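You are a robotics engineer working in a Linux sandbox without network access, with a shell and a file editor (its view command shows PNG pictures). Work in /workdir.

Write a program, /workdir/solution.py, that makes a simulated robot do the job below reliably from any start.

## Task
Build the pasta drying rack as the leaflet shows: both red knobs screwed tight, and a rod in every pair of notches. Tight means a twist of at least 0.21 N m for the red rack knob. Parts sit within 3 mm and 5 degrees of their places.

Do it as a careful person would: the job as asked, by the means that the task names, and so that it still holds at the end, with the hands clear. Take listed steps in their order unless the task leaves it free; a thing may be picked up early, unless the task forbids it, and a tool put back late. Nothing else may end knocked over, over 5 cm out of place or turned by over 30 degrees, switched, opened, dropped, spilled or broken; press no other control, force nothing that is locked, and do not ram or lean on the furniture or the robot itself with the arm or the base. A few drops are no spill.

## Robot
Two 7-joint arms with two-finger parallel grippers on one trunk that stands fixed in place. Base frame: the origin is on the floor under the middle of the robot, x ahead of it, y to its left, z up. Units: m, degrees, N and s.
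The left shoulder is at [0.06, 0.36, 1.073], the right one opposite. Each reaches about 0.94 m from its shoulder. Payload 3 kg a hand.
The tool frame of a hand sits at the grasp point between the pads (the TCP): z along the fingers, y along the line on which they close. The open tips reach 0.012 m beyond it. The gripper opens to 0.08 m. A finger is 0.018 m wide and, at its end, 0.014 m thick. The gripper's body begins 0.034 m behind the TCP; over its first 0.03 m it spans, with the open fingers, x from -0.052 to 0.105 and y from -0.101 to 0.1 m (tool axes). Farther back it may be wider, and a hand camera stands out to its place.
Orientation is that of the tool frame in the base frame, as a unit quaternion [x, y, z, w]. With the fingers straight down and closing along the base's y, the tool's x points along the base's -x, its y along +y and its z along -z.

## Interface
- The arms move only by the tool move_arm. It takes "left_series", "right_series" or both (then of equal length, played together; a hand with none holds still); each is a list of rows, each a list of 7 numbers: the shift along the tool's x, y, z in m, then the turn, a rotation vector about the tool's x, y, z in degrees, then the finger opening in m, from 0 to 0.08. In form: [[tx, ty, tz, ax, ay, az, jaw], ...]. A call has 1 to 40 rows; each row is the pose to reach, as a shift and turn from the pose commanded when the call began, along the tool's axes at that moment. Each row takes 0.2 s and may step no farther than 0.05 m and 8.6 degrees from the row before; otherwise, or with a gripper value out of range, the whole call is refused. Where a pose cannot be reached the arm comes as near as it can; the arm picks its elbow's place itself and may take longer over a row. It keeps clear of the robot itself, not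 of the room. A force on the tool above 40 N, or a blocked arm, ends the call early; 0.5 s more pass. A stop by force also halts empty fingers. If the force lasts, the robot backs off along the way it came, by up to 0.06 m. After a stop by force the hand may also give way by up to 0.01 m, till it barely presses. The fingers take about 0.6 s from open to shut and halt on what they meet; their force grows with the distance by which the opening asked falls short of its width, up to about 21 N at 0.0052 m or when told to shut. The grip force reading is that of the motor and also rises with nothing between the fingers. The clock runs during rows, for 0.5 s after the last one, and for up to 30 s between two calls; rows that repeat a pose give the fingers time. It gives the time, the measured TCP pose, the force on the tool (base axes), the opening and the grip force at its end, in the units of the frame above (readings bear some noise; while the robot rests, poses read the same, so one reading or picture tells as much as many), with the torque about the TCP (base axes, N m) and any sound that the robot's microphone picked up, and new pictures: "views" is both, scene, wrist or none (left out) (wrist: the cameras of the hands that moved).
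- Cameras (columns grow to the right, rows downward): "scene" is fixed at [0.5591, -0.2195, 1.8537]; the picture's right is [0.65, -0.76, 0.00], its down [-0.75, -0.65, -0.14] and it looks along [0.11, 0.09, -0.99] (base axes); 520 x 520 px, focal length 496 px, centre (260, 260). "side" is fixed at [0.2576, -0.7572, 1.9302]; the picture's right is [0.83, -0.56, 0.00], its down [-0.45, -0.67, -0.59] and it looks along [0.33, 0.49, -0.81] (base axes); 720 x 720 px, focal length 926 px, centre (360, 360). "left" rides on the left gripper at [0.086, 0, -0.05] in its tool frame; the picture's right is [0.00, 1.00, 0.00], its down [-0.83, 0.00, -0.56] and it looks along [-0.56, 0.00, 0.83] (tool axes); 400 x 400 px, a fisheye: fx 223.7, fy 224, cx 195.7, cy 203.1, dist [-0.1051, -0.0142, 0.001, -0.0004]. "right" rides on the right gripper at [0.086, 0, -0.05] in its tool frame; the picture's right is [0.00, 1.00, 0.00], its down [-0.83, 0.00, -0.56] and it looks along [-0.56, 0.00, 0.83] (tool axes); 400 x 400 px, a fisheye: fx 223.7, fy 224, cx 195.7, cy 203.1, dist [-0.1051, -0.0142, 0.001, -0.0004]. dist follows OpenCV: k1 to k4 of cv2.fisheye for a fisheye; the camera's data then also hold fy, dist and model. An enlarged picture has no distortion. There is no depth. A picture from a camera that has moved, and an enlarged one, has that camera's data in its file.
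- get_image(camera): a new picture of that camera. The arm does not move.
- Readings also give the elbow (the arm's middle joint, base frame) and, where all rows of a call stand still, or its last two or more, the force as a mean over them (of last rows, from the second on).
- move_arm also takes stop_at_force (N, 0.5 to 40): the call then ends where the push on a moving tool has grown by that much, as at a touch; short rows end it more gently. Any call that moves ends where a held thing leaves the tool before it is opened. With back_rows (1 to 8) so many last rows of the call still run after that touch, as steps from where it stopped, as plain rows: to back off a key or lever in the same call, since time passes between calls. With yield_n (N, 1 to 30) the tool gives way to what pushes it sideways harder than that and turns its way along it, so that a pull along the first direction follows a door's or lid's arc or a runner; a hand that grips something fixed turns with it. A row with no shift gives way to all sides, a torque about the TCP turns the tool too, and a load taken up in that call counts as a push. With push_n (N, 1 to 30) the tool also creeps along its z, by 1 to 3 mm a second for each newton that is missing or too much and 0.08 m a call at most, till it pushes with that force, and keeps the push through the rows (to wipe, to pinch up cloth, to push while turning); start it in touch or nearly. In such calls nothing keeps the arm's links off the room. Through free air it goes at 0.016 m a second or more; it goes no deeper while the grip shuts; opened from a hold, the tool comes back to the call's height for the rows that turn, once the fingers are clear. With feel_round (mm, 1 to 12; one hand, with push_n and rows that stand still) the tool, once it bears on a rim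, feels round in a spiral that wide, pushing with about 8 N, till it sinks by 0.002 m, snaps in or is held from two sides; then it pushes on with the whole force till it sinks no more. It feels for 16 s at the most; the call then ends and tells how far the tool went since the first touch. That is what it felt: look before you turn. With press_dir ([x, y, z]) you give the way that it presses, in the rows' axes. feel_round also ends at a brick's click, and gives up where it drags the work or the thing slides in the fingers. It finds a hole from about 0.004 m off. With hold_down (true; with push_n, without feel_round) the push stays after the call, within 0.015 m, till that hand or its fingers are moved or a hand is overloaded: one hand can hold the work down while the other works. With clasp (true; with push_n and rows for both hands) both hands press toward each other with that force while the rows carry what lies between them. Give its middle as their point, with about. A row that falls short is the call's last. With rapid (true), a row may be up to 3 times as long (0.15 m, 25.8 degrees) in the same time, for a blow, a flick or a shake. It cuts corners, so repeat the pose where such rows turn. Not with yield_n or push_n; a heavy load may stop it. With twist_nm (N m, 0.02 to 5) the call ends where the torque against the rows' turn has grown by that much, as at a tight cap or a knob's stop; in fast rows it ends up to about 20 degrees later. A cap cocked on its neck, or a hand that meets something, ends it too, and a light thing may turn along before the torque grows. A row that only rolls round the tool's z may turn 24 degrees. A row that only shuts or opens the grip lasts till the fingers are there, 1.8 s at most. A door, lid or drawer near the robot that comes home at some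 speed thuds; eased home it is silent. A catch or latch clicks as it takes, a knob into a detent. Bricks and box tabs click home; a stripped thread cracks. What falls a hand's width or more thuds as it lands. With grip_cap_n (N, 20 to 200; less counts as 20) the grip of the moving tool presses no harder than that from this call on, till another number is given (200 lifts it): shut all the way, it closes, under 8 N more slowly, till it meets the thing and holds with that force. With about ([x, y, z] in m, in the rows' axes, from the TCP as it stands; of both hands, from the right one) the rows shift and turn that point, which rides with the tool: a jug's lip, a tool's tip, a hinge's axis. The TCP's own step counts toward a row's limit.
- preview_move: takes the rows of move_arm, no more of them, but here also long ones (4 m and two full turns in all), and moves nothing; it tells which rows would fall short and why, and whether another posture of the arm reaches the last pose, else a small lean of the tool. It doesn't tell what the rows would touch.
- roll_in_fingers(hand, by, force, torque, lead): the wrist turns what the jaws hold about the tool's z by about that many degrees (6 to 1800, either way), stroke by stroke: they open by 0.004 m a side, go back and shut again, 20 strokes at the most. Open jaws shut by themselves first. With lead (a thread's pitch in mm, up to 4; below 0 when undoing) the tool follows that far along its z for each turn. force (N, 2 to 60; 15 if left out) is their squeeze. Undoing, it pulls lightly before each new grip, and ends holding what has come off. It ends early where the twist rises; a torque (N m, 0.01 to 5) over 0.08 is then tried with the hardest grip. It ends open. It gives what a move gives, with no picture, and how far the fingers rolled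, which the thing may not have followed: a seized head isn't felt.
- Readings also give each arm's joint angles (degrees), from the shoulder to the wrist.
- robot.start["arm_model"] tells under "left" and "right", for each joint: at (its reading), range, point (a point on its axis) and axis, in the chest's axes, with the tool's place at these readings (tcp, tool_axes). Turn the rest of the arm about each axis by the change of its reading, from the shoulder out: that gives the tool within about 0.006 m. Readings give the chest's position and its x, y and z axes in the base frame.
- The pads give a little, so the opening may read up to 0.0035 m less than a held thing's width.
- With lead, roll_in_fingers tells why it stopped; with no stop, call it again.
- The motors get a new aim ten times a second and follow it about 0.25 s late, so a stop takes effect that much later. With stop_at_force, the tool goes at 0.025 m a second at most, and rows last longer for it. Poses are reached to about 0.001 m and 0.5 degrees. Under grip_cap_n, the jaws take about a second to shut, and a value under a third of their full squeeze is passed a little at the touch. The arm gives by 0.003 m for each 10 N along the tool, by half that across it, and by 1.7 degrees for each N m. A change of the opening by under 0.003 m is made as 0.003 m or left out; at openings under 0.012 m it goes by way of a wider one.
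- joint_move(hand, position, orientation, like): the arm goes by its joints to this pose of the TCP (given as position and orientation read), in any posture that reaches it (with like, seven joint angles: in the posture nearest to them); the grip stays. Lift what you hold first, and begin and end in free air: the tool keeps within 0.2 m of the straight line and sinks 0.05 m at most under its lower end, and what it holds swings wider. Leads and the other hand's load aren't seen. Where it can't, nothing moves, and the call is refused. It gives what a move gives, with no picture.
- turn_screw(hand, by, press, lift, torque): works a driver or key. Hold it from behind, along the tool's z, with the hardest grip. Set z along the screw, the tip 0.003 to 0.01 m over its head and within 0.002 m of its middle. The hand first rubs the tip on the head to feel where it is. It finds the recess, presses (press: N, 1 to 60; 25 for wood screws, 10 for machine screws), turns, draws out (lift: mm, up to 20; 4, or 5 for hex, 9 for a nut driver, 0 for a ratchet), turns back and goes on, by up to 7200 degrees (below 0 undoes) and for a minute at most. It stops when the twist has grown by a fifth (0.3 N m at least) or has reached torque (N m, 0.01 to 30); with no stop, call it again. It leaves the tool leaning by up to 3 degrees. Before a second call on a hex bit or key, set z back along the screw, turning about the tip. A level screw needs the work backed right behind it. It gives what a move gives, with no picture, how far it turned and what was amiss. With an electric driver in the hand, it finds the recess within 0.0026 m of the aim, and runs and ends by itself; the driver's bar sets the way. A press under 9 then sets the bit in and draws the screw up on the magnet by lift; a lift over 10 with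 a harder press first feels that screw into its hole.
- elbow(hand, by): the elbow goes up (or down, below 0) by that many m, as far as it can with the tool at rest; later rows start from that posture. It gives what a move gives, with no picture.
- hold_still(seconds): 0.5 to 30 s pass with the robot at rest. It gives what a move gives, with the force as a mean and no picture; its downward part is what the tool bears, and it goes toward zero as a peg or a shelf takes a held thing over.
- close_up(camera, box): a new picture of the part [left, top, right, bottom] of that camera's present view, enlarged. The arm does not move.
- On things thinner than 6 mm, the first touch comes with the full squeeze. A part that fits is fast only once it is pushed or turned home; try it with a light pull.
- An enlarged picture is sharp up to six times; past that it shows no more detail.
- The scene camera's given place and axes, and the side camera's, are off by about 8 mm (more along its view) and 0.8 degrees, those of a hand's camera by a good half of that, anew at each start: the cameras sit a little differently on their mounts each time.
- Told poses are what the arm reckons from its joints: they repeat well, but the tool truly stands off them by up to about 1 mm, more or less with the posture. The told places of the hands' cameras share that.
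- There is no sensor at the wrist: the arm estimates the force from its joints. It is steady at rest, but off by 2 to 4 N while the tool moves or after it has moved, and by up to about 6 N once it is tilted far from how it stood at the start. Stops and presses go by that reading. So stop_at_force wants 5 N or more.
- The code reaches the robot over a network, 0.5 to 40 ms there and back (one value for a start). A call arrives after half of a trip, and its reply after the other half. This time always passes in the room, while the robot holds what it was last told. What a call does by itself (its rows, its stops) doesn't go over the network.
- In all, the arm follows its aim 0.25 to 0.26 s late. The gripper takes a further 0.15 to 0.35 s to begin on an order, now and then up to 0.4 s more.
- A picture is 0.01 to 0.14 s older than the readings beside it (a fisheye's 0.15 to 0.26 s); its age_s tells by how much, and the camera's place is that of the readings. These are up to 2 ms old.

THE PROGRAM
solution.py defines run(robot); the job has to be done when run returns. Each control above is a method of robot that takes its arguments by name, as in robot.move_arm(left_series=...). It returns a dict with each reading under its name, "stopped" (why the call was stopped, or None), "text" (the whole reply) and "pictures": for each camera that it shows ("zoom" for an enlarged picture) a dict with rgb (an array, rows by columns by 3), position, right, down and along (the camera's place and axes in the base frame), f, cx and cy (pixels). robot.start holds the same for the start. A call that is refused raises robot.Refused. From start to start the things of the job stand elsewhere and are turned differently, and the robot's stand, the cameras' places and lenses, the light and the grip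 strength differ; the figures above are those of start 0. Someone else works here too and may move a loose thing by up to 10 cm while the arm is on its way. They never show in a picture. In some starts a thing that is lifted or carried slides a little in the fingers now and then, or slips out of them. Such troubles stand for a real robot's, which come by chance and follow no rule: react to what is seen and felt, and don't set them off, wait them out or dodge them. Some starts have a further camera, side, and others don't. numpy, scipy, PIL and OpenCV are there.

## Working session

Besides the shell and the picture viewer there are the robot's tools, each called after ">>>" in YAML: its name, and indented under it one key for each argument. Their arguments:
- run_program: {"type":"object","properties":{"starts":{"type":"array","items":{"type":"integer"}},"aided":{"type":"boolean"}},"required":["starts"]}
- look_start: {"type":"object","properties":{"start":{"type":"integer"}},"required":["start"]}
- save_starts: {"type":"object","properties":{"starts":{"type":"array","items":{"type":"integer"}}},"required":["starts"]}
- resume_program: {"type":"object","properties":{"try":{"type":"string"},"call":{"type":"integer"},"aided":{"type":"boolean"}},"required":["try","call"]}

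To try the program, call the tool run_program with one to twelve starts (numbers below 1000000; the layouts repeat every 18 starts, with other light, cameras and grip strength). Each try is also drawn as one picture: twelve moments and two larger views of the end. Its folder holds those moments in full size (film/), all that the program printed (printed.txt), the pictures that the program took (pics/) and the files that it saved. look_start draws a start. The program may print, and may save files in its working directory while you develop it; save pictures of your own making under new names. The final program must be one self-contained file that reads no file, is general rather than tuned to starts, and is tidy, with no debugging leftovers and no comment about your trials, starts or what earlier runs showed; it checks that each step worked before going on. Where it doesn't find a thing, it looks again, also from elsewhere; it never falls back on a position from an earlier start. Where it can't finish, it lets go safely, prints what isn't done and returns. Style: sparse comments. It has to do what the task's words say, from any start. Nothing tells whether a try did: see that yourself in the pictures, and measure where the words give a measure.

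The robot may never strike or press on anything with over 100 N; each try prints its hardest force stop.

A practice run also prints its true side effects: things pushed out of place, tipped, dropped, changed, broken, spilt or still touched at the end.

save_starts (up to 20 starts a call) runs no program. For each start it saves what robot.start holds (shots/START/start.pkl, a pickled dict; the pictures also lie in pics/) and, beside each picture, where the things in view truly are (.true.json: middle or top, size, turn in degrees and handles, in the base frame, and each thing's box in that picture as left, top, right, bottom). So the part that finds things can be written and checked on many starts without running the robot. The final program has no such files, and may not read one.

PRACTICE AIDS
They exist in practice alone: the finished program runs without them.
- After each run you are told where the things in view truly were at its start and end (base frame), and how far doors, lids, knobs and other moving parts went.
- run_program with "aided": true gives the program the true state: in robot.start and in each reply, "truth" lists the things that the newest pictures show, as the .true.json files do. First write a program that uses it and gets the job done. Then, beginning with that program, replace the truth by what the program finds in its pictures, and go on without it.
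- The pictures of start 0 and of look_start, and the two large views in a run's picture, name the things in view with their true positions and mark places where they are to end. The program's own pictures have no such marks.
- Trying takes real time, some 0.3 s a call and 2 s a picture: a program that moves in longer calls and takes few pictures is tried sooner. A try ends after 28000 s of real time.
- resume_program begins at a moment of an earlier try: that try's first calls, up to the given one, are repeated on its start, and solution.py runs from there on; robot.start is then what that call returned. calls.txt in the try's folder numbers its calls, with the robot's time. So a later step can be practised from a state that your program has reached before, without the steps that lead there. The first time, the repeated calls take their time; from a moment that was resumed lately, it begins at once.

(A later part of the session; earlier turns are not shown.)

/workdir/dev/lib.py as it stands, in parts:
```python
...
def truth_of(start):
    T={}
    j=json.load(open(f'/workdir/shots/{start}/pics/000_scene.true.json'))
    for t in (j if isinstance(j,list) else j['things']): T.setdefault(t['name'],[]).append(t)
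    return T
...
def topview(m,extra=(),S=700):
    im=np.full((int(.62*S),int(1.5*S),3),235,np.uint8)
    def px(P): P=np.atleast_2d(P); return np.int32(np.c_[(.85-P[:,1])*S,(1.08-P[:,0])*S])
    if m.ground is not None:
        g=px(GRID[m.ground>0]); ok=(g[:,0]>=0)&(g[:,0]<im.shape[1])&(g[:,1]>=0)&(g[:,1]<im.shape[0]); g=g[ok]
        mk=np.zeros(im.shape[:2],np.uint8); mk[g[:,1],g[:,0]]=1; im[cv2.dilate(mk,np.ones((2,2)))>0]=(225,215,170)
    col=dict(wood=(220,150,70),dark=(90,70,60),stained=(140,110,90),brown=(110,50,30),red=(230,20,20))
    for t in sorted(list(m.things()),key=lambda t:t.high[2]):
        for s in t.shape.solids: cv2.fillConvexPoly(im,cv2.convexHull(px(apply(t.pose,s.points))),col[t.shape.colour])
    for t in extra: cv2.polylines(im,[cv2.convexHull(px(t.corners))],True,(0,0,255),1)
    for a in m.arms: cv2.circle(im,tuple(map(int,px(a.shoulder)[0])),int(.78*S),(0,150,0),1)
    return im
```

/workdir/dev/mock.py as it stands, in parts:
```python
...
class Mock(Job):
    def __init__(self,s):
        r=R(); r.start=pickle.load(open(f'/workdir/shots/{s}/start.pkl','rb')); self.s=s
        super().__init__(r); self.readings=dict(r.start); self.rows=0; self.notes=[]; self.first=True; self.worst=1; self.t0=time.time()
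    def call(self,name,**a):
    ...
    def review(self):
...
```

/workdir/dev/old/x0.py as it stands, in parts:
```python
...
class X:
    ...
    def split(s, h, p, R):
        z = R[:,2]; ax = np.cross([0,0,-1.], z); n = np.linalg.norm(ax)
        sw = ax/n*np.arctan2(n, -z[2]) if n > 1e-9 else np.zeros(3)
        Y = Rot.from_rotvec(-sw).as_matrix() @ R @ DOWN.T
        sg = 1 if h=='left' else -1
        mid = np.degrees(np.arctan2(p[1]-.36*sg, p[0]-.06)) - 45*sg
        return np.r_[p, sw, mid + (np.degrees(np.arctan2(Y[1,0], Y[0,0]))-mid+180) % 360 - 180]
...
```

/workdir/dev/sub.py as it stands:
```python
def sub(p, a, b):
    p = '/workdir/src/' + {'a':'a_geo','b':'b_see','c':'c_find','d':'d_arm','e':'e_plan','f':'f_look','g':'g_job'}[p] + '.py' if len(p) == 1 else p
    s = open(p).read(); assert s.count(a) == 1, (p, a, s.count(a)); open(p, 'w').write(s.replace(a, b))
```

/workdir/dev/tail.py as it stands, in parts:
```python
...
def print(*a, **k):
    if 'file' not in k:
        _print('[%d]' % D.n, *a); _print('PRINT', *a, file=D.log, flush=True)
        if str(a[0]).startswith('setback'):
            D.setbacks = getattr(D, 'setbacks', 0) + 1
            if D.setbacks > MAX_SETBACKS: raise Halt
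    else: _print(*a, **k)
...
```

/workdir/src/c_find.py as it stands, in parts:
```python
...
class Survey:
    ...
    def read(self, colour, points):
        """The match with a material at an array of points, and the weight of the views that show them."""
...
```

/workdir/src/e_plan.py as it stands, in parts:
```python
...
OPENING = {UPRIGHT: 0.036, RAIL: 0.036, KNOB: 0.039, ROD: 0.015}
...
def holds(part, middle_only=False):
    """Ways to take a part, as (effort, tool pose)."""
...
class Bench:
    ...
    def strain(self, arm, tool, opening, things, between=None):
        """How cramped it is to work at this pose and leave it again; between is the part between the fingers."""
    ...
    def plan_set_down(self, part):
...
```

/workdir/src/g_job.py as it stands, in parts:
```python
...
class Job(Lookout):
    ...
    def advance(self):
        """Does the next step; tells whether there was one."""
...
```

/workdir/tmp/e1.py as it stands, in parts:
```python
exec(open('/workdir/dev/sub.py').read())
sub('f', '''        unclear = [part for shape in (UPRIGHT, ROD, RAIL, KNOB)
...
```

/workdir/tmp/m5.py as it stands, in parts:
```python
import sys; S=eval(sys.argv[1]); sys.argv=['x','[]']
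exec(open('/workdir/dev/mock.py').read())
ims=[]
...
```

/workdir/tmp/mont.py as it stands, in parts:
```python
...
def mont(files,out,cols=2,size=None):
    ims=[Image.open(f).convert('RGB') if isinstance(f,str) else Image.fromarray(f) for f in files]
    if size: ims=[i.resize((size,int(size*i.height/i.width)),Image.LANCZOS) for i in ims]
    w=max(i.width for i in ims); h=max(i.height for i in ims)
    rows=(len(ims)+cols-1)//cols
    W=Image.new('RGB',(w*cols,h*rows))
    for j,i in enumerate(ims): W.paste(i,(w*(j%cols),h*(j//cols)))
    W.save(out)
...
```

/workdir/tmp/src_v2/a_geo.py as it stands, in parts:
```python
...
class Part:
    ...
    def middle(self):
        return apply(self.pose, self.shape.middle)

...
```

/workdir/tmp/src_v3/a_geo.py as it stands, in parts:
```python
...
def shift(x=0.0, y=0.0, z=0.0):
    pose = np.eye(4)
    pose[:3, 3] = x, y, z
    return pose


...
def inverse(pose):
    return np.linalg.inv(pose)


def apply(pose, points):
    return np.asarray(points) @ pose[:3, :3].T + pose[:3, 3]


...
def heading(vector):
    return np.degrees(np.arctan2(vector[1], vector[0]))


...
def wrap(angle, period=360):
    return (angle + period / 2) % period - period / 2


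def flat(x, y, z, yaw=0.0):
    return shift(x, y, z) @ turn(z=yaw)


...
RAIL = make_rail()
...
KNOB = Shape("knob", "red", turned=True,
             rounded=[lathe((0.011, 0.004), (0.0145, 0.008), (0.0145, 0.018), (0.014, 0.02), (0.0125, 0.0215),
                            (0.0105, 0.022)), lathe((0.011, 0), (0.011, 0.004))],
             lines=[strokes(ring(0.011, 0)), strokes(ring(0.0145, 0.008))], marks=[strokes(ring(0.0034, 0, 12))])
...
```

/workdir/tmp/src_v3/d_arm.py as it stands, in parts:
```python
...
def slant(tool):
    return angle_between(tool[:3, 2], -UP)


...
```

```bash
cd /workdir; grep -h "turn_knob<screw" runs/036_start11/log.txt runs/036_start5/log.txt | sed 's/ q [-0-9 ]*$//; s/turn_knob<screw<set_knob//' | awk '{print}' | cut -c1-150 | head -90
```

```text
218 t351 move L 19  {'twist_nm': 0.25} [0.7843 0.1307 0.9626] yaw-187.6 sl1 F [-1.9, -1.4, 1.3] T [-0.07, -0.09, -0.1] gap 0.0264 26.4
223 t366 move L 38  {'twist_nm': 0.25} [0.784  0.1284 0.9568] yaw-188.1 sl1 F [-1.3, -0.2, 2.7] T [-0.24, 0.08, -0.22] gap 0.0276 26.5
228 t381 move L 38  {'twist_nm': 0.25} [0.7838 0.1281 0.9558] yaw-187.9 sl0 F [-0.3, -0.9, 3.7] T [-0.09, 0.13, 0.09] gap 0.028 26.1
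233 t397 move L 38  {'twist_nm': 0.25} [0.7826 0.128  0.9561] yaw-187.6 sl0 F [-0.3, -2.6, 3.0] T [-0.1, 0.12, -0.08] gap 0.0288 26.2
238 t412 move L 38  {'twist_nm': 0.25} [0.7837 0.1283 0.9558] yaw-187.8 sl0 F [-0.6, -0.7, 0.0] T [-0.05, 0.28, -0.08] gap 0.0288 26.0
243 t422 move L 38  {'twist_nm': 0.25} [0.784  0.1275 0.9565] yaw4.7 sl0 F [-0.3, 0.5, -1.5] T [-0.17, 0.11, -0.12] gap 0.0288 26.4
244 t423 move L 1   [0.784  0.1276 0.9565] yaw2.4 sl0 F [-0.4, 0.5, -0.8] T [-0.2, 0.18, -0.04] gap 0.0288 26.0
245 t424 move L 1   [0.784  0.1275 0.9565] yaw-0.1 sl0 F [-0.2, 0.2, -1.1] T [-0.06, 0.14, 0.02] gap 0.0288 26.0
246 t424 move L 1   [0.7839 0.1274 0.9565] yaw-2.6 sl0 F [-0.5, 0.4, -0.3] T [-0.11, -0.01, -0.09] gap 0.0288 26.0
247 t425 move L 1   [0.7839 0.1274 0.9564] yaw-5.2 sl0 F [-0.4, -0.3, 0.1] T [-0.01, 0.1, 0.0] gap 0.0288 25.9
248 t426 move L 1   [0.7839 0.1274 0.9564] yaw-7.8 sl0 F [-0.5, -0.3, 1.5] T [-0.05, 0.12, -0.12] gap 0.0288 26.0
249 t427 move L 1   [0.7838 0.1273 0.9564] yaw-10.3 sl0 F [-0.3, -0.6, 0.9] T [0.08, 0.1, -0.08] gap 0.0288 25.8
250 t433 move L 26  {'twist_nm': 0.25} [0.7842 0.1291 0.9562] yaw-187.7 sl0 F [-0.8, 0.0, 3.7] T [-0.51, 0.15, 0.03] gap 0.0288 25.6
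255 t453 move L 38  {'twist_nm': 0.25} [0.7835 0.1279 0.9554] yaw-187.7 sl1 F [-1.9, 0.1, 0.4] T [-0.15, -0.09, -0.08] gap 0.028 25.9
260 t467 move L 38  {'twist_nm': 0.25} [0.7832 0.1288 0.9563] yaw-187.7 sl1 F [-1.1, -1.3, 1.0] T [-0.28, 0.1, -0.08] gap 0.0264 25.9
265 t479 move L 38  {'twist_nm': 0.25} [0.7842 0.1275 0.9563] yaw-108.1 sl0 F [-1.8, -0.5, 0.3] T [0.0, -0.11, -0.08] gap 0.0264 26.2
266 t480 move L 1   [0.7842 0.1275 0.9563] yaw-110.4 sl0 F [-1.4, -0.3, -0.8] T [0.02, -0.07, -0.11] gap 0.0264 26.1
267 t481 move L 1   [0.784  0.1274 0.9563] yaw-112.3 sl0 F [-1.4, -0.8, -0.9] T [0.0, 0.0, 0.24] gap 0.0264 26.1
268 t482 move L 1   [0.7838 0.1272 0.9563] yaw-114.7 sl0 F [0.5, -0.5, -0.1] T [0.04, 0.18, 0.24] gap 0.0264 26.5
293 t517 move L 19  {'twist_nm': 0.25} [0.6157 0.0669 0.9605] yaw-197.9 sl1 F [-0.7, -1.6, 2.8] T [0.03, 0.14, -0.12] gap 0.0284 25.6
298 t531 move L 38  {'twist_nm': 0.25} [0.6159 0.0661 0.9557] yaw-197.9 sl0 F [-0.1, -1.8, 2.5] T [-0.25, 0.26, -0.05] gap 0.0288 26.0
303 t546 move L 38  {'twist_nm': 0.25} [0.6158 0.0662 0.9561] yaw-198.1 sl0 F [-1.0, 0.9, 2.3] T [-0.16, 0.07, -0.2] gap 0.0284 26.5
308 t560 move L 38  {'twist_nm': 0.25} [0.6156 0.0652 0.9563] yaw-197.9 sl0 F [-1.4, -1.8, 3.4] T [0.07, 0.12, -0.11] gap 0.0268 26.2
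313 t574 move L 38  {'twist_nm': 0.25} [0.6163 0.066  0.9561] yaw-197.9 sl0 F [-1.7, -0.4, -0.2] T [-0.09, 0.16, -0.03] gap 0.0268 26.2
318 t593 move L 38  {'twist_nm': 0.25} [0.6147 0.0647 0.956 ] yaw-197.8 sl0 F [-1.0, -0.2, -0.8] T [-0.06, -0.04, -0.06] gap 0.0272 26.1
323 t610 move L 38  {'twist_nm': 0.25} [0.6157 0.0656 0.956 ] yaw-197.6 sl0 F [-0.8, -0.3, 0.0] T [-0.17, 0.23, -0.11] gap 0.0276 26.1
328 t624 move L 38  {'twist_nm': 0.25} [0.6161 0.0667 0.9566] yaw-198.1 sl0 F [-0.8, 1.0, -1.6] T [-0.22, -0.01, -0.16] gap 0.028 26.3
333 t639 move L 38  {'twist_nm': 0.25} [0.6157 0.0656 0.9554] yaw-109.0 sl0 F [-0.8, 0.9, -1.5] T [-0.19, -0.08, -0.11] gap 0.0284 25.5
334 t640 move L 1   [0.6156 0.0656 0.9554] yaw-111.0 sl0 F [-1.3, 0.7, -1.8] T [-0.1, -0.09, -0.01] gap 0.0284 26.0
335 t641 move L 1   [0.6154 0.0656 0.9554] yaw-113.7 sl0 F [-1.9, 0.8, -1.7] T [-0.08, 0.12, 0.14] gap 0.0284 25.7
336 t642 move L 1   [0.6158 0.066  0.9554] yaw-116.1 sl0 F [-1.0, 1.7, -1.7] T [-0.07, 0.28, 0.06] gap 0.0284 25.8
337 t642 move L 1   [0.6158 0.0661 0.9555] yaw-118.4 sl0 F [-1.7, 1.7, -1.0] T [-0.24, 0.01, 0.01] gap 0.0284 26.3
338 t643 move L 1   [0.6155 0.066  0.9555] yaw-121.1 sl0 F [-0.8, 1.3, -1.5] T [-0.03, 0.08, -0.03] gap 0.0284 25.9
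339 t645 move L 11  {'twist_nm': 0.25} [0.6161 0.0657 0.9555] yaw-145.6 sl0 F [-1.5, -0.2, -1.0] T [0.02, 0.07, -0.05] gap 0.0264 25.7
340 t645 move L 1   [0.6159 0.0653 0.9556] yaw-148.2 sl0 F [-2.5, -0.6, -2.0] T [0.11, -0.09, 0.01] gap 0.0264 26.1
341 t646 move L 1   [0.6155 0.0653 0.9556] yaw-150.1 sl0 F [-3.5, -0.6, -1.2] T [-0.03, -0.15, 0.37] gap 0.0264 26.5
342 t647 move L 1   [0.6159 0.0653 0.9556] yaw-152.5 sl0 F [-2.7, -0.3, 0.2] T [0.02, 0.11, 0.27] gap 0.0264 25.9
302 t455 move L 7  {'twist_nm': 0.25} [ 0.7111 -0.0411  0.9611] yaw-201.6 sl1 F [1.3, 1.3, 3.2] T [0.11, -0.23, 0.07] gap 0.0265 37.0
307 t474 move L 38  {'twist_nm': 0.25} [ 0.7102 -0.0394  0.9568] yaw-201.4 sl0 F [0.4, 0.7, 3.6] T [-0.04, -0.21, 0.14] gap 0.0275 37.1
312 t488 move L 38  {'twist_nm': 0.25} [ 0.7115 -0.0398  0.9566] yaw-202.0 sl0 F [0.3, -0.4, 4.0] T [-0.12, -0.1, 0.01] gap 0.0282 36.9
317 t503 move L 38  {'twist_nm': 0.25} [ 0.7118 -0.0406  0.9565] yaw-201.4 sl0 F [0.3, 0.0, 1.2] T [-0.18, -0.02, 0.03] gap 0.0289 36.9
322 t520 move L 38  {'twist_nm': 0.25} [ 0.7116 -0.0397  0.9567] yaw-201.7 sl0 F [1.4, 0.0, 3.2] T [-0.29, -0.07, 0.08] gap 0.0289 37.1
327 t534 move L 38  {'twist_nm': 0.25} [ 0.7117 -0.0403  0.9555] yaw-201.8 sl1 F [-1.5, 0.0, 0.3] T [-0.26, -0.03, 0.07] gap 0.0289 37.0
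332 t552 move L 38  {'twist_nm': 0.25} [ 0.7117 -0.039   0.9565] yaw-201.8 sl0 F [1.1, -0.2, 1.1] T [-0.32, -0.11, 0.17] gap 0.0279 37.4
337 t567 move L 38  {'twist_nm': 0.25} [ 0.7119 -0.0392  0.9566] yaw-201.7 sl0 F [-1.6, 0.4, 0.7] T [-0.21, -0.14, 0.1] gap 0.0265 37.0
342 t583 move L 38  {'twist_nm': 0.25} [ 0.712  -0.0404  0.957 ] yaw-186.2 sl0 F [-0.6, 0.3, 1.5] T [-0.13, -0.2, 0.16] gap 0.0262 37.2
343 t584 move L 1   [ 0.712  -0.0405  0.957 ] yaw-188.5 sl0 F [0.1, -0.2, 1.1] T [-0.1, -0.03, 0.16] gap 0.0262 36.7
344 t585 move L 1   [ 0.712  -0.0406  0.957 ] yaw-191.1 sl0 F [-0.4, 1.9, 0.9] T [-0.27, -0.12, 0.15] gap 0.0262 37.1
349 t592 move L 38  {'twist_nm': 0.25} [ 0.712  -0.039   0.9573] yaw51.4 sl0 F [-0.1, -0.9, -0.3] T [-0.09, -0.09, 0.09] gap 0.0279 37.2
350 t592 move L 1   [ 0.7119 -0.0394  0.9573] yaw49.2 sl0 F [1.4, -0.4, 0.5] T [-0.2, 0.08, 0.09] gap 0.0279 36.5
351 t593 move L 1   [ 0.7118 -0.0395  0.9573] yaw46.9 sl0 F [1.4, -0.9, 0.4] T [-0.12, 0.05, 0.34] gap 0.0279 36.6
352 t594 move L 1   [ 0.7119 -0.0397  0.9572] yaw44.7 sl0 F [0.1, -0.2, 1.6] T [-0.12, -0.07, 0.39] gap 0.0279 37.2
353 t595 move L 1   [ 0.712  -0.0397  0.9572] yaw42.1 sl0 F [0.1, -0.6, 0.6] T [-0.08, -0.02, 0.42] gap 0.0279 36.7
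354 t595 move L 1   [ 0.7122 -0.0395  0.9572] yaw39.7 sl0 F [-0.9, -0.9, 0.1] T [-0.08, -0.08, 0.44] gap 0.0279 37.3
355 t596 move L 1   [ 0.7123 -0.0396  0.9572] yaw37.3 sl0 F [-0.1, 1.0, 1.1] T [-0.24, -0.08, 0.43] gap 0.0279 36.8
377 t628 move L 15  {'twist_nm': 0.25} [0.7393 0.1358 0.9615] yaw-188.1 sl1 F [0.7, 0.7, 4.3] T [-0.01, 0.04, 0.15] gap 0.0265 37.1
382 t635 move L 38  {'twist_nm': 0.25} [0.7387 0.1366 0.9568] yaw62.7 sl0 F [0.2, 0.1, 1.0] T [-0.21, -0.09, 0.08] gap 0.0275 36.9
383 t636 move L 1   [0.7388 0.1365 0.9568] yaw60.5 sl0 F [1.9, 0.6, -0.4] T [-0.28, 0.09, 0.08] gap 0.0275 36.8
384 t637 move L 1   [0.7388 0.1366 0.9568] yaw58.0 sl0 F [0.2, -0.3, 0.1] T [-0.09, -0.03, 0.05] gap 0.0275 37.3
385 t647 move L 36  {'twist_nm': 0.25} [0.7388 0.1363 0.9563] yaw-188.5 sl0 F [0.8, 0.9, 3.9] T [0.21, -0.03, -0.02] gap 0.0275 37.0
390 t661 move L 38  {'twist_nm': 0.25} [0.739  0.1367 0.9556] yaw-188.1 sl1 F [0.1, 0.6, 0.4] T [-0.11, -0.08, -0.03] gap 0.0282 36.9
395 t676 move L 38  {'twist_nm': 0.25} [0.7389 0.1359 0.9556] yaw-187.9 sl1 F [-0.5, -1.1, 1.2] T [0.0, -0.13, 0.11] gap 0.0289 37.1
400 t691 move L 38  {'twist_nm': 0.25} [0.7394 0.1368 0.9572] yaw-188.4 sl0 F [0.9, -0.2, 3.1] T [0.19, -0.24, 0.07] gap 0.0289 36.9
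405 t709 move L 38  {'twist_nm': 0.25} [0.7393 0.1363 0.9563] yaw-188.4 sl1 F [0.9, 1.5, 3.8] T [0.11, -0.08, 0.1] gap 0.0289 37.2
410 t726 move L 38  {'twist_nm': 0.25} [0.7397 0.1367 0.9568] yaw-188.5 sl0 F [0.9, 0.0, 1.9] T [-0.16, 0.15, 0.05] gap 0.0275 37.1
415 t741 move L 38  {'twist_nm': 0.25} [0.7392 0.1368 0.9559] yaw-188.7 sl0 F [0.5, 2.0, 1.7] T [-0.05, -0.06, 0.07] gap 0.0265 37.0
420 t754 move L 38  {'twist_nm': 0.25} [0.7394 0.1356 0.9561] yaw-137.4 sl0 F [-0.8, -1.1, 0.2] T [0.03, -0.17, 0.02] gap 0.0262 36.8
421 t755 move L 1   [0.7397 0.1361 0.9561] yaw-139.4 sl0 F [0.0, 0.7, 0.9] T [-0.14, -0.03, 0.24] gap 0.0262 36.9
422 t756 move L 1   [0.7397 0.1366 0.9563] yaw-141.5 sl1 F [0.6, -0.2, 0.4] T [-0.07, 0.05, 0.45] gap 0.0262 37.0
423 t756 move L 1   [0.7397 0.1366 0.9563] yaw-143.9 sl1 F [0.5, -0.9, -0.5] T [-0.02, 0.07, 0.58] gap 0.0265 37.8
```

```bash
cd /workdir; python - <<'EOF'
exec(open('/workdir/dev/sub.py').read())
sub('/workdir/dev/mock.py', "self.readings=dict(r.start); self.rows=0", "self.readings=dict(r.start,text=''); self.rows=0")
EOF
(N=32 timeout 550 python dev/mock.py "range(0,9)" > tmp/mk1.txt 2>&1 &) ; N=32 timeout 550 python dev/mock.py "range(9,18)" > tmp/mk2.txt 2>&1; sleep 5; cat tmp/mk1.txt tmp/mk2.txt | cut -c1-420
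```

```text
0 OK cpu 12 sim 435 short 0.000 slack 0.009 knoL25>46@0.65,0.58 knoL25>25@0.69,0.48 knoL25>46@0.70,0.58 knoL25>46@0.74,0.50 push(0.697,-0.005,76) uprL20>20 uprL20>20 raiL8>8 raiL8>8 knoL0 knoL0 rodR7>22 rodR0>37 rodR0>30 rodR0>30 rodR0>0 rodR7>37 rodR0>37 rodR7>37
1 OK cpu 7 sim 408 short 0.000 slack 0.015 knoL25>46@0.63,0.65 knoL47>25@0.71,0.66 knoL25>46@0.63,0.65 push(0.689,0.094,122) uprL20>20 uprL20>20 raiL8>8 raiL8>8 knoL0 knoL0 rodR7>37 rodR0>37 rodR0>30 rodR0>30 rodR0>0 rodR7>37 rodR7>37 rodR15>37
2 OK cpu 10 sim 450 short 0.000 slack 0.011 knoL25>46@0.68,0.58 knoL25>46@0.68,0.58 push(0.772,0.046,7) push(0.735,0.128,0) push(0.677,0.110,-6) uprL20>20 uprL20>20 raiL8>8 raiL8>8 knoL0 knoL0 rodR7>22 rodR0>37 rodR0>30 rodR0>30 rodR0>0 rodR7>37 rodR7>37 rodR15>37
setback: no clear way for the right hand
3 OK cpu 11 sim 494 short 0.000 slack 0.015 knoL47>25@0.65,0.66 knoL25>46@0.69,0.66 push(0.749,0.112,-37) push(0.710,0.090,-43) push(0.683,0.102,-45) uprL20>20 uprL20>20 raiL8>8 raiL8>8@0.65,0.30 raiL8>8 knoL0 knoL0 rodR7>7@0.60,-0.11 rodR0>30 rodR0>37 rodR0>30 rodR0>37 rodR0>7 rodR0>37 rodR7>37 rodR15>37
4 OK cpu 6 sim 389 short 0.000 slack 0.016 push(0.783,0.075,-93) push(0.723,0.072,-80) push(0.710,0.065,-81) uprL20>20 uprL20>20 raiL8>8 raiL8>8 knoL0 knoL0 rodR0>37 rodR0>37 rodR0>30 rodR0>30 rodR0>0 rodR0>37 rodR7>37 rodR15>37
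5 OK cpu 10 sim 404 short 0.000 slack 0.022 raiL8>8@0.72,0.58 knoL47>25@0.65,0.56 tip knoL25>46@0.62,0.55 uprL20>20 uprL20>20 raiL8>8 raiL8>8 knoL0 knoL0 rodR7>37 rodR0>37 rodR0>30 rodR0>30 rodR0>7 rodR7>37 rodR7>37 rodR15>37
6 OK cpu 8 sim 388 short 0.000 slack 0.019 knoL25>46@0.63,0.65 knoL25>46@0.70,0.65 push(0.694,0.100,-128) uprL20>20 uprL20>20 raiL8>8 raiL8>8 knoL0 knoL0 rodR7>15 rodR0>37 rodR0>30 rodR0>30 rodR0>7 rodR7>37 rodR7>37 rodR15>37
setback: no clear way for the left hand
7 OK cpu 11 sim 503 short 0.000 slack 0.011 raiL8>8@0.72,0.60 knoL25>46@0.62,0.57 tip knoL0>0@0.67,0.56 knoL25>46@0.64,0.55 push(0.693,0.110,-155) uprL20>20 uprL20>20 raiL8>8 raiL8>8 knoL0>0@0.67,0.65 knoL0 knoL0 rodR7>15 rodR0>37 rodR0>37 rodR0>30 rodR7>7 rodR7>37 rodR7>37 rodR15>37
setback: no rail can be taken
setback: no rail can be taken
setback: no rail can be taken
setback: no rail can be taken
setback: no rail can be taken
setback: no rail can be taken
setback: no rail can be taken
setback: no rail can be taken
setback: no rail can be taken
setback: no rail can be taken
setback: no rail can be taken
setback: no rail can be taken
8 ['1 x rail not in place', '2 x knob not in place', '8 x rod not in place'] cpu 7 sim 444 short 0.000 slack 0.017 knoL0>0@0.67,0.53 knoL25>46@0.68,0.55 push(0.697,0.051,-152) uprL20>20 uprL20>20 raiL8>8
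setback: no rail can be taken
setback: no rail can be taken
setback: no rail can be taken
setback: no rail can be taken
setback: no rail can be taken
setback: no rail can be taken
setback: no rail can be taken
setback: no rail can be taken
setback: no rail can be taken
setback: no rail can be taken
setback: no rail can be taken
setback: no rail can be taken
9 ['1 x rail not in place', '2 x knob not in place', '8 x rod not in place'] cpu 11 sim 454 short 0.000 slack 0.017 knoL25>46@0.70,0.65 knoL25>46@0.70,0.65 push(0.728,0.027,37) push(0.700,0.016,42) uprL20>20 uprL20>20 raiL8>8
10 OK cpu 15 sim 475 short 0.000 slack 0.014 knoL25>46@0.65,0.58 knoL25>46@0.68,0.53 push(0.733,-0.102,155) push(0.699,-0.072,163) push(0.675,0.045,179) knoL25>25@0.65,0.63 uprL20>20 uprL20>20 raiL8>8 raiL8>8 knoL0 knoL0 rodR7>7 rodR0>37 rodR0>30 rodR0>30 rodR0>0 rodR7>37 rodR7>37 rodR15>37
11 OK cpu 5 sim 385 short 0.000 slack 0.013 push(0.752,0.135,18) push(0.704,0.099,14) uprL20>20 uprL20>20 raiL8>8 raiL8>8 knoL0 knoL0 rodR7>15 rodR0>37 rodR0>30 rodR0>30 rodR0>0 rodR7>37 rodR7>37 rodR15>37
12 OK cpu 16 sim 430 short 0.000 slack 0.015 knoL25>46@0.65,0.65 knoL25>46@0.75,0.62 knoL25>46@0.65,0.65 knoL25>46@0.75,0.62 push(0.742,0.027,-113) uprL20>20 uprL20>20 raiL8>8 raiL8>8 knoL0 knoL0 rodR7>22 rodR0>37 rodR0>30 rodR0>30 rodR0>15 rodR7>37 rodR7>37 rodR15>37
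13 OK cpu 9 sim 444 short 0.000 slack 0.012 knoL47>25@0.65,0.63 knoL25>46@0.67,0.65 push(0.731,0.017,-4) push(0.698,0.100,7) uprL20>20 uprL20>20 raiL8>8 raiL8>8 knoL0 knoL0 rodR7>22 rodR0>37 rodR0>30 rodR0>30 rodR0>0 rodR7>37 rodR7>37 rodR15>37
14 OK cpu 13 sim 434 short 0.000 slack 0.019 push(0.749,-0.080,174) push(0.688,0.056,-165) knoL25>25@0.74,0.48 knoL0>0@0.67,0.58 uprL20>20 uprL20>20 raiL8>8 raiL8>8 knoL0 knoL0 rodR7>0 rodR0>37 rodR0>30 rodR0>30 rodR0>7 rodR7>37 rodR7>37 rodR15>37
setback: no knob can be taken
setback: no knob can be taken
setback: no knob can be taken
setback: no knob can be taken
setback: no knob can be taken
setback: no knob can be taken
setback: no knob can be taken
setback: no knob can be taken
setback: no knob can be taken
setback: no knob can be taken
setback: no knob can be taken
setback: no knob can be taken
15 ['1 x knob not in place', '8 x rod not in place'] cpu 3 sim 454 short 0.000 slack 0.016 push(0.720,-0.019,178) push(0.682,0.062,-169) uprL20>20 uprL20>20 raiL8>8 raiL8>8 knoL0
16 OK cpu 11 sim 442 short 0.000 slack 0.018 knoL25>46@0.65,0.60 knoL0>0@0.72,0.56 knoL25>46@0.65,0.62 knoL25>46@0.72,0.57 push(0.678,0.067,-31) push(0.686,0.096,-40) uprL20>20 uprL20>20 raiL8>8 raiL8>8 knoL0 knoL0 rodR7>30 rodR0>37 rodR0>30 rodR0>30 rodR0>0 rodR7>37 rodR7>37 rodR15>37
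17 OK cpu 10 sim 393 short 0.000 slack 0.011 push(0.722,0.092,0) push(0.692,0.091,2) uprL20>20 uprL20>20 raiL8>8 raiL8>8 knoL0 knoL25>25@0.67,0.58 knoL0 rodR7>15 rodR0>37 rodR0>30 rodR0>30 rodR0>7 rodR7>37 rodR7>37 rodR15>37
```

```bash
cd /workdir; cat > tmp/m6.py <<'EOF'
src=open('/workdir/dev/mock.py').read().split("for s in eval")[0]; exec(src)
ims=[]
for s in eval(sys.argv[1]):
    m=Mock(s); m.review(); ims.append(topview(m,S=520))
    try:
        while m.advance(): pass
    except Setback as e: print(s,e)
    ims.append(topview(m,S=520))
    for p in m.loose:
        if p.shape in (RAIL,KNOB):
            things=m.things(p)
            E=sorted((round(e+m.strain(a,h,OPENING[p.shape],things,p),1),a.side,round(slant(h))) for e,h in holds(p) for a in m.arms)[:4]
            E0=sorted((round(e+m.strain(a,h,OPENING[p.shape],things,p),1),a.side) for e,h in holds(p,True) for a in m.arms)[:2]
            print(' ',p.shape.name,p.middle,round(np.linalg.norm(p.middle[:2]-m.left.shoulder[:2]),3),E,E0, m.plan_set_down(p) is not None)
mont(ims,'/workdir/tmp/a.png',2,780)
EOF
cat tmp/mont.py; timeout 300 python tmp/m6.py "[8,9,15]"
```

```text
import sys
from PIL import Image
def mont(files,out,cols=2,size=None):
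    ims=[Image.open(f).convert('RGB') if isinstance(f,str) else Image.fromarray(f) for f in files]
    if size: ims=[i.resize((size,int(size*i.height/i.width)),Image.LANCZOS) for i in ims]
    w=max(i.width for i in ims); h=max(i.height for i in ims)
    rows=(len(ims)+cols-1)//cols
    W=Image.new('RGB',(w*cols,h*rows))
    for j,i in enumerate(ims): W.paste(i,(w*(j%cols),h*(j//cols)))
    W.save(out)
if __name__=='__main__':
    mont(sys.argv[4:],sys.argv[1],int(sys.argv[2]),int(sys.argv[3]) or None)Traceback (most recent call last):
  File "/workdir/tmp/m6.py", line 4, in <module>
    m=Mock(s); m.review(); ims.append(topview(m,S=520))
                                      ~~~~~~~^^^^^^^^^
  File "<string>", line 44, in topview
KeyError: 'shaded wood'
```

```bash
cd /workdir; sed -i "s/col=dict(wood=(220,150,70),/col=dict(**{'shaded wood':(200,130,50)},wood=(220,150,70),/" dev/lib.py; timeout 300 python tmp/m6.py "[8,9,15]"
```

```text
8 no rail can be taken
  rail [0.69  0.445 0.749] 0.636 [(inf, 'left', 0), (inf, 'left', 0), (inf, 'left', 0), (inf, 'left', 0)] [(inf, 'left'), (inf, 'left')] False
  knob [0.654 0.235 0.767] 0.607 [(np.float64(0.0), 'left', 0), (np.float64(0.0), 'left', 0), (np.float64(0.2), 'left', 0), (np.float64(0.2), 'left', 0)] [(np.float64(0.0), 'left'), (np.float64(0.0), 'left')] True
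  knob [0.672 0.556 0.751] 0.643 [(np.float64(0.0), 'left', 0), (np.float64(0.0), 'left', 0), (np.float64(0.0), 'left', 0), (np.float64(0.0), 'left', 0)] [(np.float64(0.0), 'left'), (np.float64(0.0), 'left')] True
9 no rail can be taken
  rail [0.822 0.434 0.749] 0.765 [(inf, 'left', 0), (inf, 'left', 0), (inf, 'left', 0), (inf, 'left', 0)] [(inf, 'left'), (inf, 'left')] False
  knob [0.7   0.254 0.767] 0.649 [(np.float64(0.0), 'left', 0), (np.float64(0.0), 'left', 0), (np.float64(0.0), 'left', 0), (np.float64(0.5), 'left', 25)] [(np.float64(0.0), 'left'), (np.float64(0.0), 'left')] True
  knob [0.696 0.652 0.751] 0.7 [(np.float64(0.0), 'left', 0), (np.float64(0.0), 'left', 0), (np.float64(0.0), 'left', 0), (np.float64(0.0), 'left', 0)] [(np.float64(0.0), 'left'), (np.float64(0.0), 'left')] True
15 no knob can be taken
  knob [0.781 0.266 0.753] 0.727 [(inf, 'left', 0), (inf, 'left', 0), (inf, 'left', 0), (inf, 'left', 0)] [(inf, 'left'), (inf, 'left')] False
```

View /workdir/tmp/a.png

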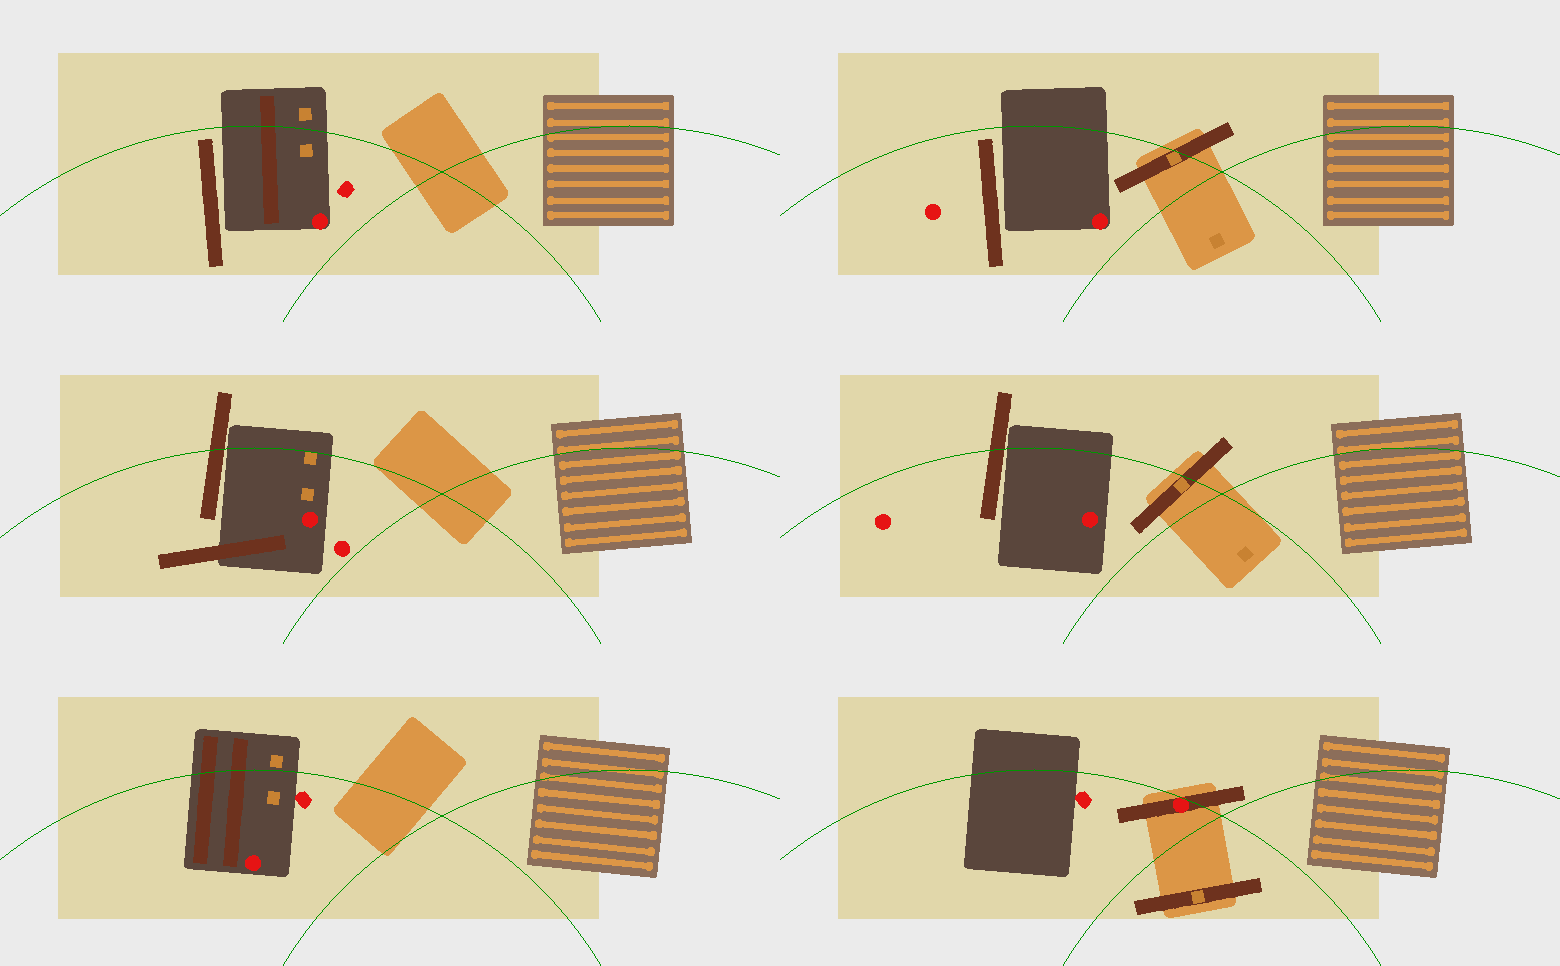

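```bash
cd /workdir; python - <<'EOF'
exec(open('/workdir/dev/lib.py').read())
from PIL import Image
ims=[]
for s in (8,9,15):
    T=truth_of(s); print(s,[(n,t['centre'],t['yaw'],t['tilt']) for n,ts in T.items() for t in ts if 'rod' not in n and ('rail' in n or 'knob' in n or 'board' in n or 'upright' in n)])
    st=pickle.load(open(f'/workdir/shots/{s}/start.pkl','rb')); print(list(st['pictures']))
    ims.append(st['pictures']['left']['rgb']); ims.append(st['pictures'].get('side',st['pictures']['scene'])['rgb'])
mont(ims[::2]+ims[1::2],'/workdir/tmp/a.png',3,600)
EOF
```

```text
8 [('pasta rack upright', [0.86, 0.263, 0.843], -88.0, 0), ('pasta rack upright', [0.79, 0.261, 0.843], -88.0, 0), ('notched rail', [0.69, 0.445, 0.749], 95.0, 0), ('notched rail', [0.773, 0.332, 0.765], -88.0, 0), ('red rack knob', [0.715, 0.184, 0.753], 139.0, 90), ('red rack knob', [0.654, 0.235, 0.767], 18.0, 0), ('pasta rack parts board', [0.773, 0.32, 0.752], -88.0, 0)]
['scene', 'right', 'left', 'side']
9 [('pasta rack upright', [0.818, 0.253, 0.843], -95.0, 0), ('pasta rack upright', [0.748, 0.259, 0.843], -95.0, 0), ('notched rail', [0.822, 0.434, 0.749], -98.0, 0), ('notched rail', [0.638, 0.423, 0.765], 9.0, 0), ('red rack knob', [0.7, 0.254, 0.767], 32.0, 0), ('red rack knob', [0.644, 0.192, 0.751], 10.0, 180), ('pasta rack parts board', [0.738, 0.32, 0.752], -95.0, 0)]
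['scene', 'right', 'left', 'side']
15 [('pasta rack upright', [0.854, 0.318, 0.843], -95.0, 0), ('pasta rack upright', [0.784, 0.324, 0.843], -95.0, 0), ('notched rail', [0.78, 0.455, 0.765], -95.0, 0), ('notched rail', [0.775, 0.397, 0.765], -95.0, 0), ('red rack knob', [0.658, 0.363, 0.767], 74.0, 0), ('red rack knob', [0.781, 0.266, 0.753], -138.0, 90)]
['scene', 'right', 'left', 'side']
```

View /workdir/tmp/a.png

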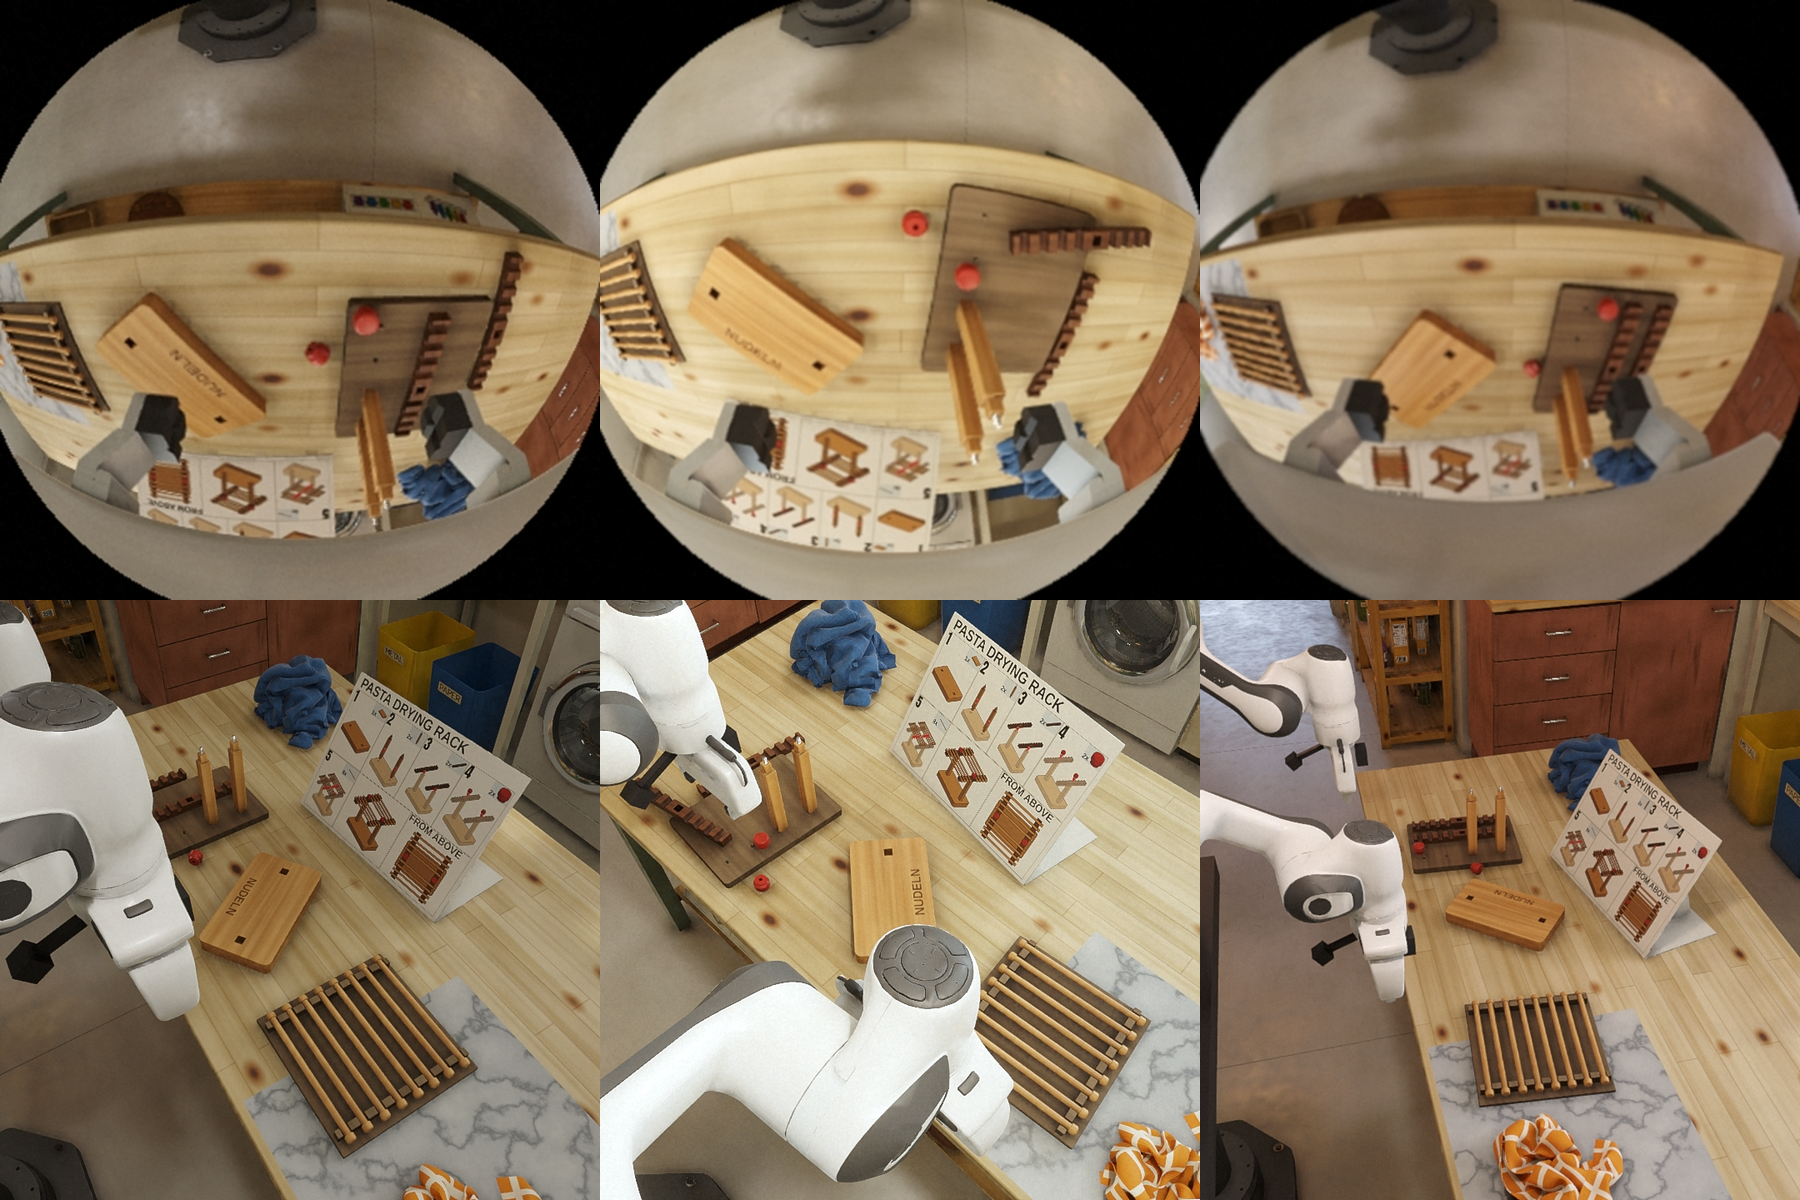

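```bash
cd /workdir; for v in 0 1 2; do echo v$v; grep -h -A7 "elif part.shape is RAIL" tmp/src_v$v/e_plan.py | head -9; grep -h "^OPENING\|tips < " tmp/src_v$v/*.py; done; ls runs | tr '\n' ' '; ls dev/old; python - <<'EOF'
exec(open('/workdir/dev/lib.py').read())
for s in range(18):
    T=truth_of(s)
    U=sorted([np.array(t['centre']) for t in T['pasta rack upright']],key=lambda m:m[0])
    B=flat(*U[0][:2],.756,heading(U[1]-U[0]))@shift(-.015,.06)
    o=[]
    for n in 'notched rail','red rack knob':
        for t in T[n]:
            c=apply(inverse(B),t['centre']); o.append('%s(%d,%d,%d y%d t%d)'%(n[-4:],*(c*1e3),wrap(t['yaw']+90-heading(B[:3,0]),180),t['tilt']))
    print(s,'B',B[:2,3],*o)
EOF
```

```text
v0
v1
v2
    elif part.shape is RAIL:
        frame = level(part)
        top = apply(inverse(frame), part.corners)[:, 2].max()
        spots = [0.0] if middle_only else [0.0, -0.043, 0.043]
        for spin, lean, along, rise in itertools.product((0, 180), (8, 0, -12, -25), spots, (-0.001, 0.002, 0.005)):
            yield (abs(lean - 8) / 25 + 25 * abs(along) + 200 * (rise + 0.001),
                   frame @ hand_pose((along, 0, top + rise), spin, lean))
    elif part.shape is ROD:
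OPENING = {UPRIGHT: 0.036, RAIL: 0.036, KNOB: 0.039, ROD: 0.015}
            if tips < 0 or min(hand, own) < 0.002:
002_start0 003_start0 004_start0 005_start0 006_start0 007_start0 008_start0 008_start1 008_start2 008_start3 008_start4 008_start5 008_start6 008_start7 008_start8 009_start5 010_start5 011_start5 012_start5 013_start5 014_start5 015_start5 016_start5 017_start5 018_start5 019_start14 020_start14 021_start3 022_start3 023_start3 024_start3 025_start11 026_start11 027_start11 028_start16 029_start11 030_start11 031_start11 032_start11 033_start11 033_start5 034_start11 035_start11 036_start11 036_start5 bench0.py
e1.py
e10.py
e11.py
e12.py
e2.py
e3.py
e4.py
e5.py
e6.py
e7.py
e8.py
e9.py
x0.py
0 B [0.7574 0.2799] rail(-31,84,9 y8 t0) rail(-1,12,9 y0 t0) knob(-64,-141,-5 y67 t180) knob(3,-127,-3 y-67 t90)
1 B [0.7854 0.4295] rail(0,69,9 y0 t0) rail(0,12,9 y0 t0) knob(-71,-138,-5 y23 t180) knob(0,-122,-3 y86 t90)
2 B [0.7049 0.3252] rail(0,69,9 y0 t0) rail(0,11,9 y0 t0) knob(-58,-143,-5 y62 t180) knob(-78,-33,11 y-34 t0)
3 B [0.7394 0.4598] rail(-17,84,9 y11 t0) rail(-45,11,9 y0 t0) knob(-17,-136,-5 y69 t180) knob(-34,-35,11 y-13 t0)
4 B [0.7474 0.3733] rail(-47,61,9 y-3 t0) rail(1,12,9 y0 t0) knob(-69,-94,11 y-65 t0) knob(-125,-75,11 y5 t0)
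5 B [0.7826 0.3776] rail(1,70,9 y0 t0) rail(-27,-120,-3 y-1 t90) knob(-83,-47,11 y-22 t0) knob(-173,-42,-5 y42 t180)
6 B [0.7681 0.4328] rail(0,70,9 y0 t0) rail(-62,21,9 y2 t0) knob(-93,-139,-5 y-58 t180) knob(-104,-58,11 y0 t0)
7 B [0.77 0.38] rail(79,128,-3 y11 t90) rail(-85,21,9 y-11 t0) knob(-102,-86,11 y-12 t0) knob(6,-138,-5 y67 t180)
8 B [0.7733 0.3205] rail(-79,126,-7 y3 t0) rail(0,11,9 y0 t0) knob(-62,-134,-3 y47 t90) knob(-121,-82,11 y-73 t0)
9 B [0.7382 0.3201] rail(73,120,-7 y-3 t0) rail(-108,94,9 y-76 t0) knob(-32,-69,11 y-53 t0) knob(-82,-135,-5 y-75 t180)
10 B [0.751 0.282] rail(83,87,9 y-17 t0) rail(0,11,9 y0 t0) knob(-50,-61,11 y0 t0) knob(34,-140,-5 y-28 t180)
11 B [0.77 0.43] rail(0,70,9 y0 t0) rail(0,12,9 y0 t0) knob(-50,-60,11 y0 t0) knob(-133,-49,11 y-12 t0)
12 B [0.77 0.38] rail(-5,105,8 y-17 t18) rail(16,11,9 y-3 t0) knob(-44,-139,-5 y16 t180) knob(-171,-69,-5 y72 t180)
13 B [0.77 0.43] rail(27,84,9 y-14 t0) rail(0,12,9 y0 t0) knob(50,-142,-5 y74 t180) knob(-148,-106,-5 y-23 t0)
14 B [0.7333 0.2795] rail(22,89,9 y-10 t0) rail(1,12,9 y0 t0) knob(-50,-59,11 y0 t0) knob(-105,-59,11 y0 t0)
15 B [0.7742 0.3851] rail(0,70,9 y0 t0) rail(0,11,9 y0 t0) knob(-113,-31,11 y-11 t0) knob(16,-118,-3 y-43 t90)
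16 B [0.7623 0.3715] rail(0,70,9 y0 t0) rail(0,12,9 y0 t0) knob(62,-138,-5 y-67 t180) knob(-91,-156,-3 y-41 t90)
17 B [0.7376 0.3776] rail(70,61,9 y0 t0) rail(-73,-5,9 y2 t0) knob(-37,-82,11 y66 t0) knob(-101,-83,11 y-25 t0)grep: tmp/src_v0/e_plan.py: No such file or directory
grep: tmp/src_v1/e_plan.py: No such file or directory
```

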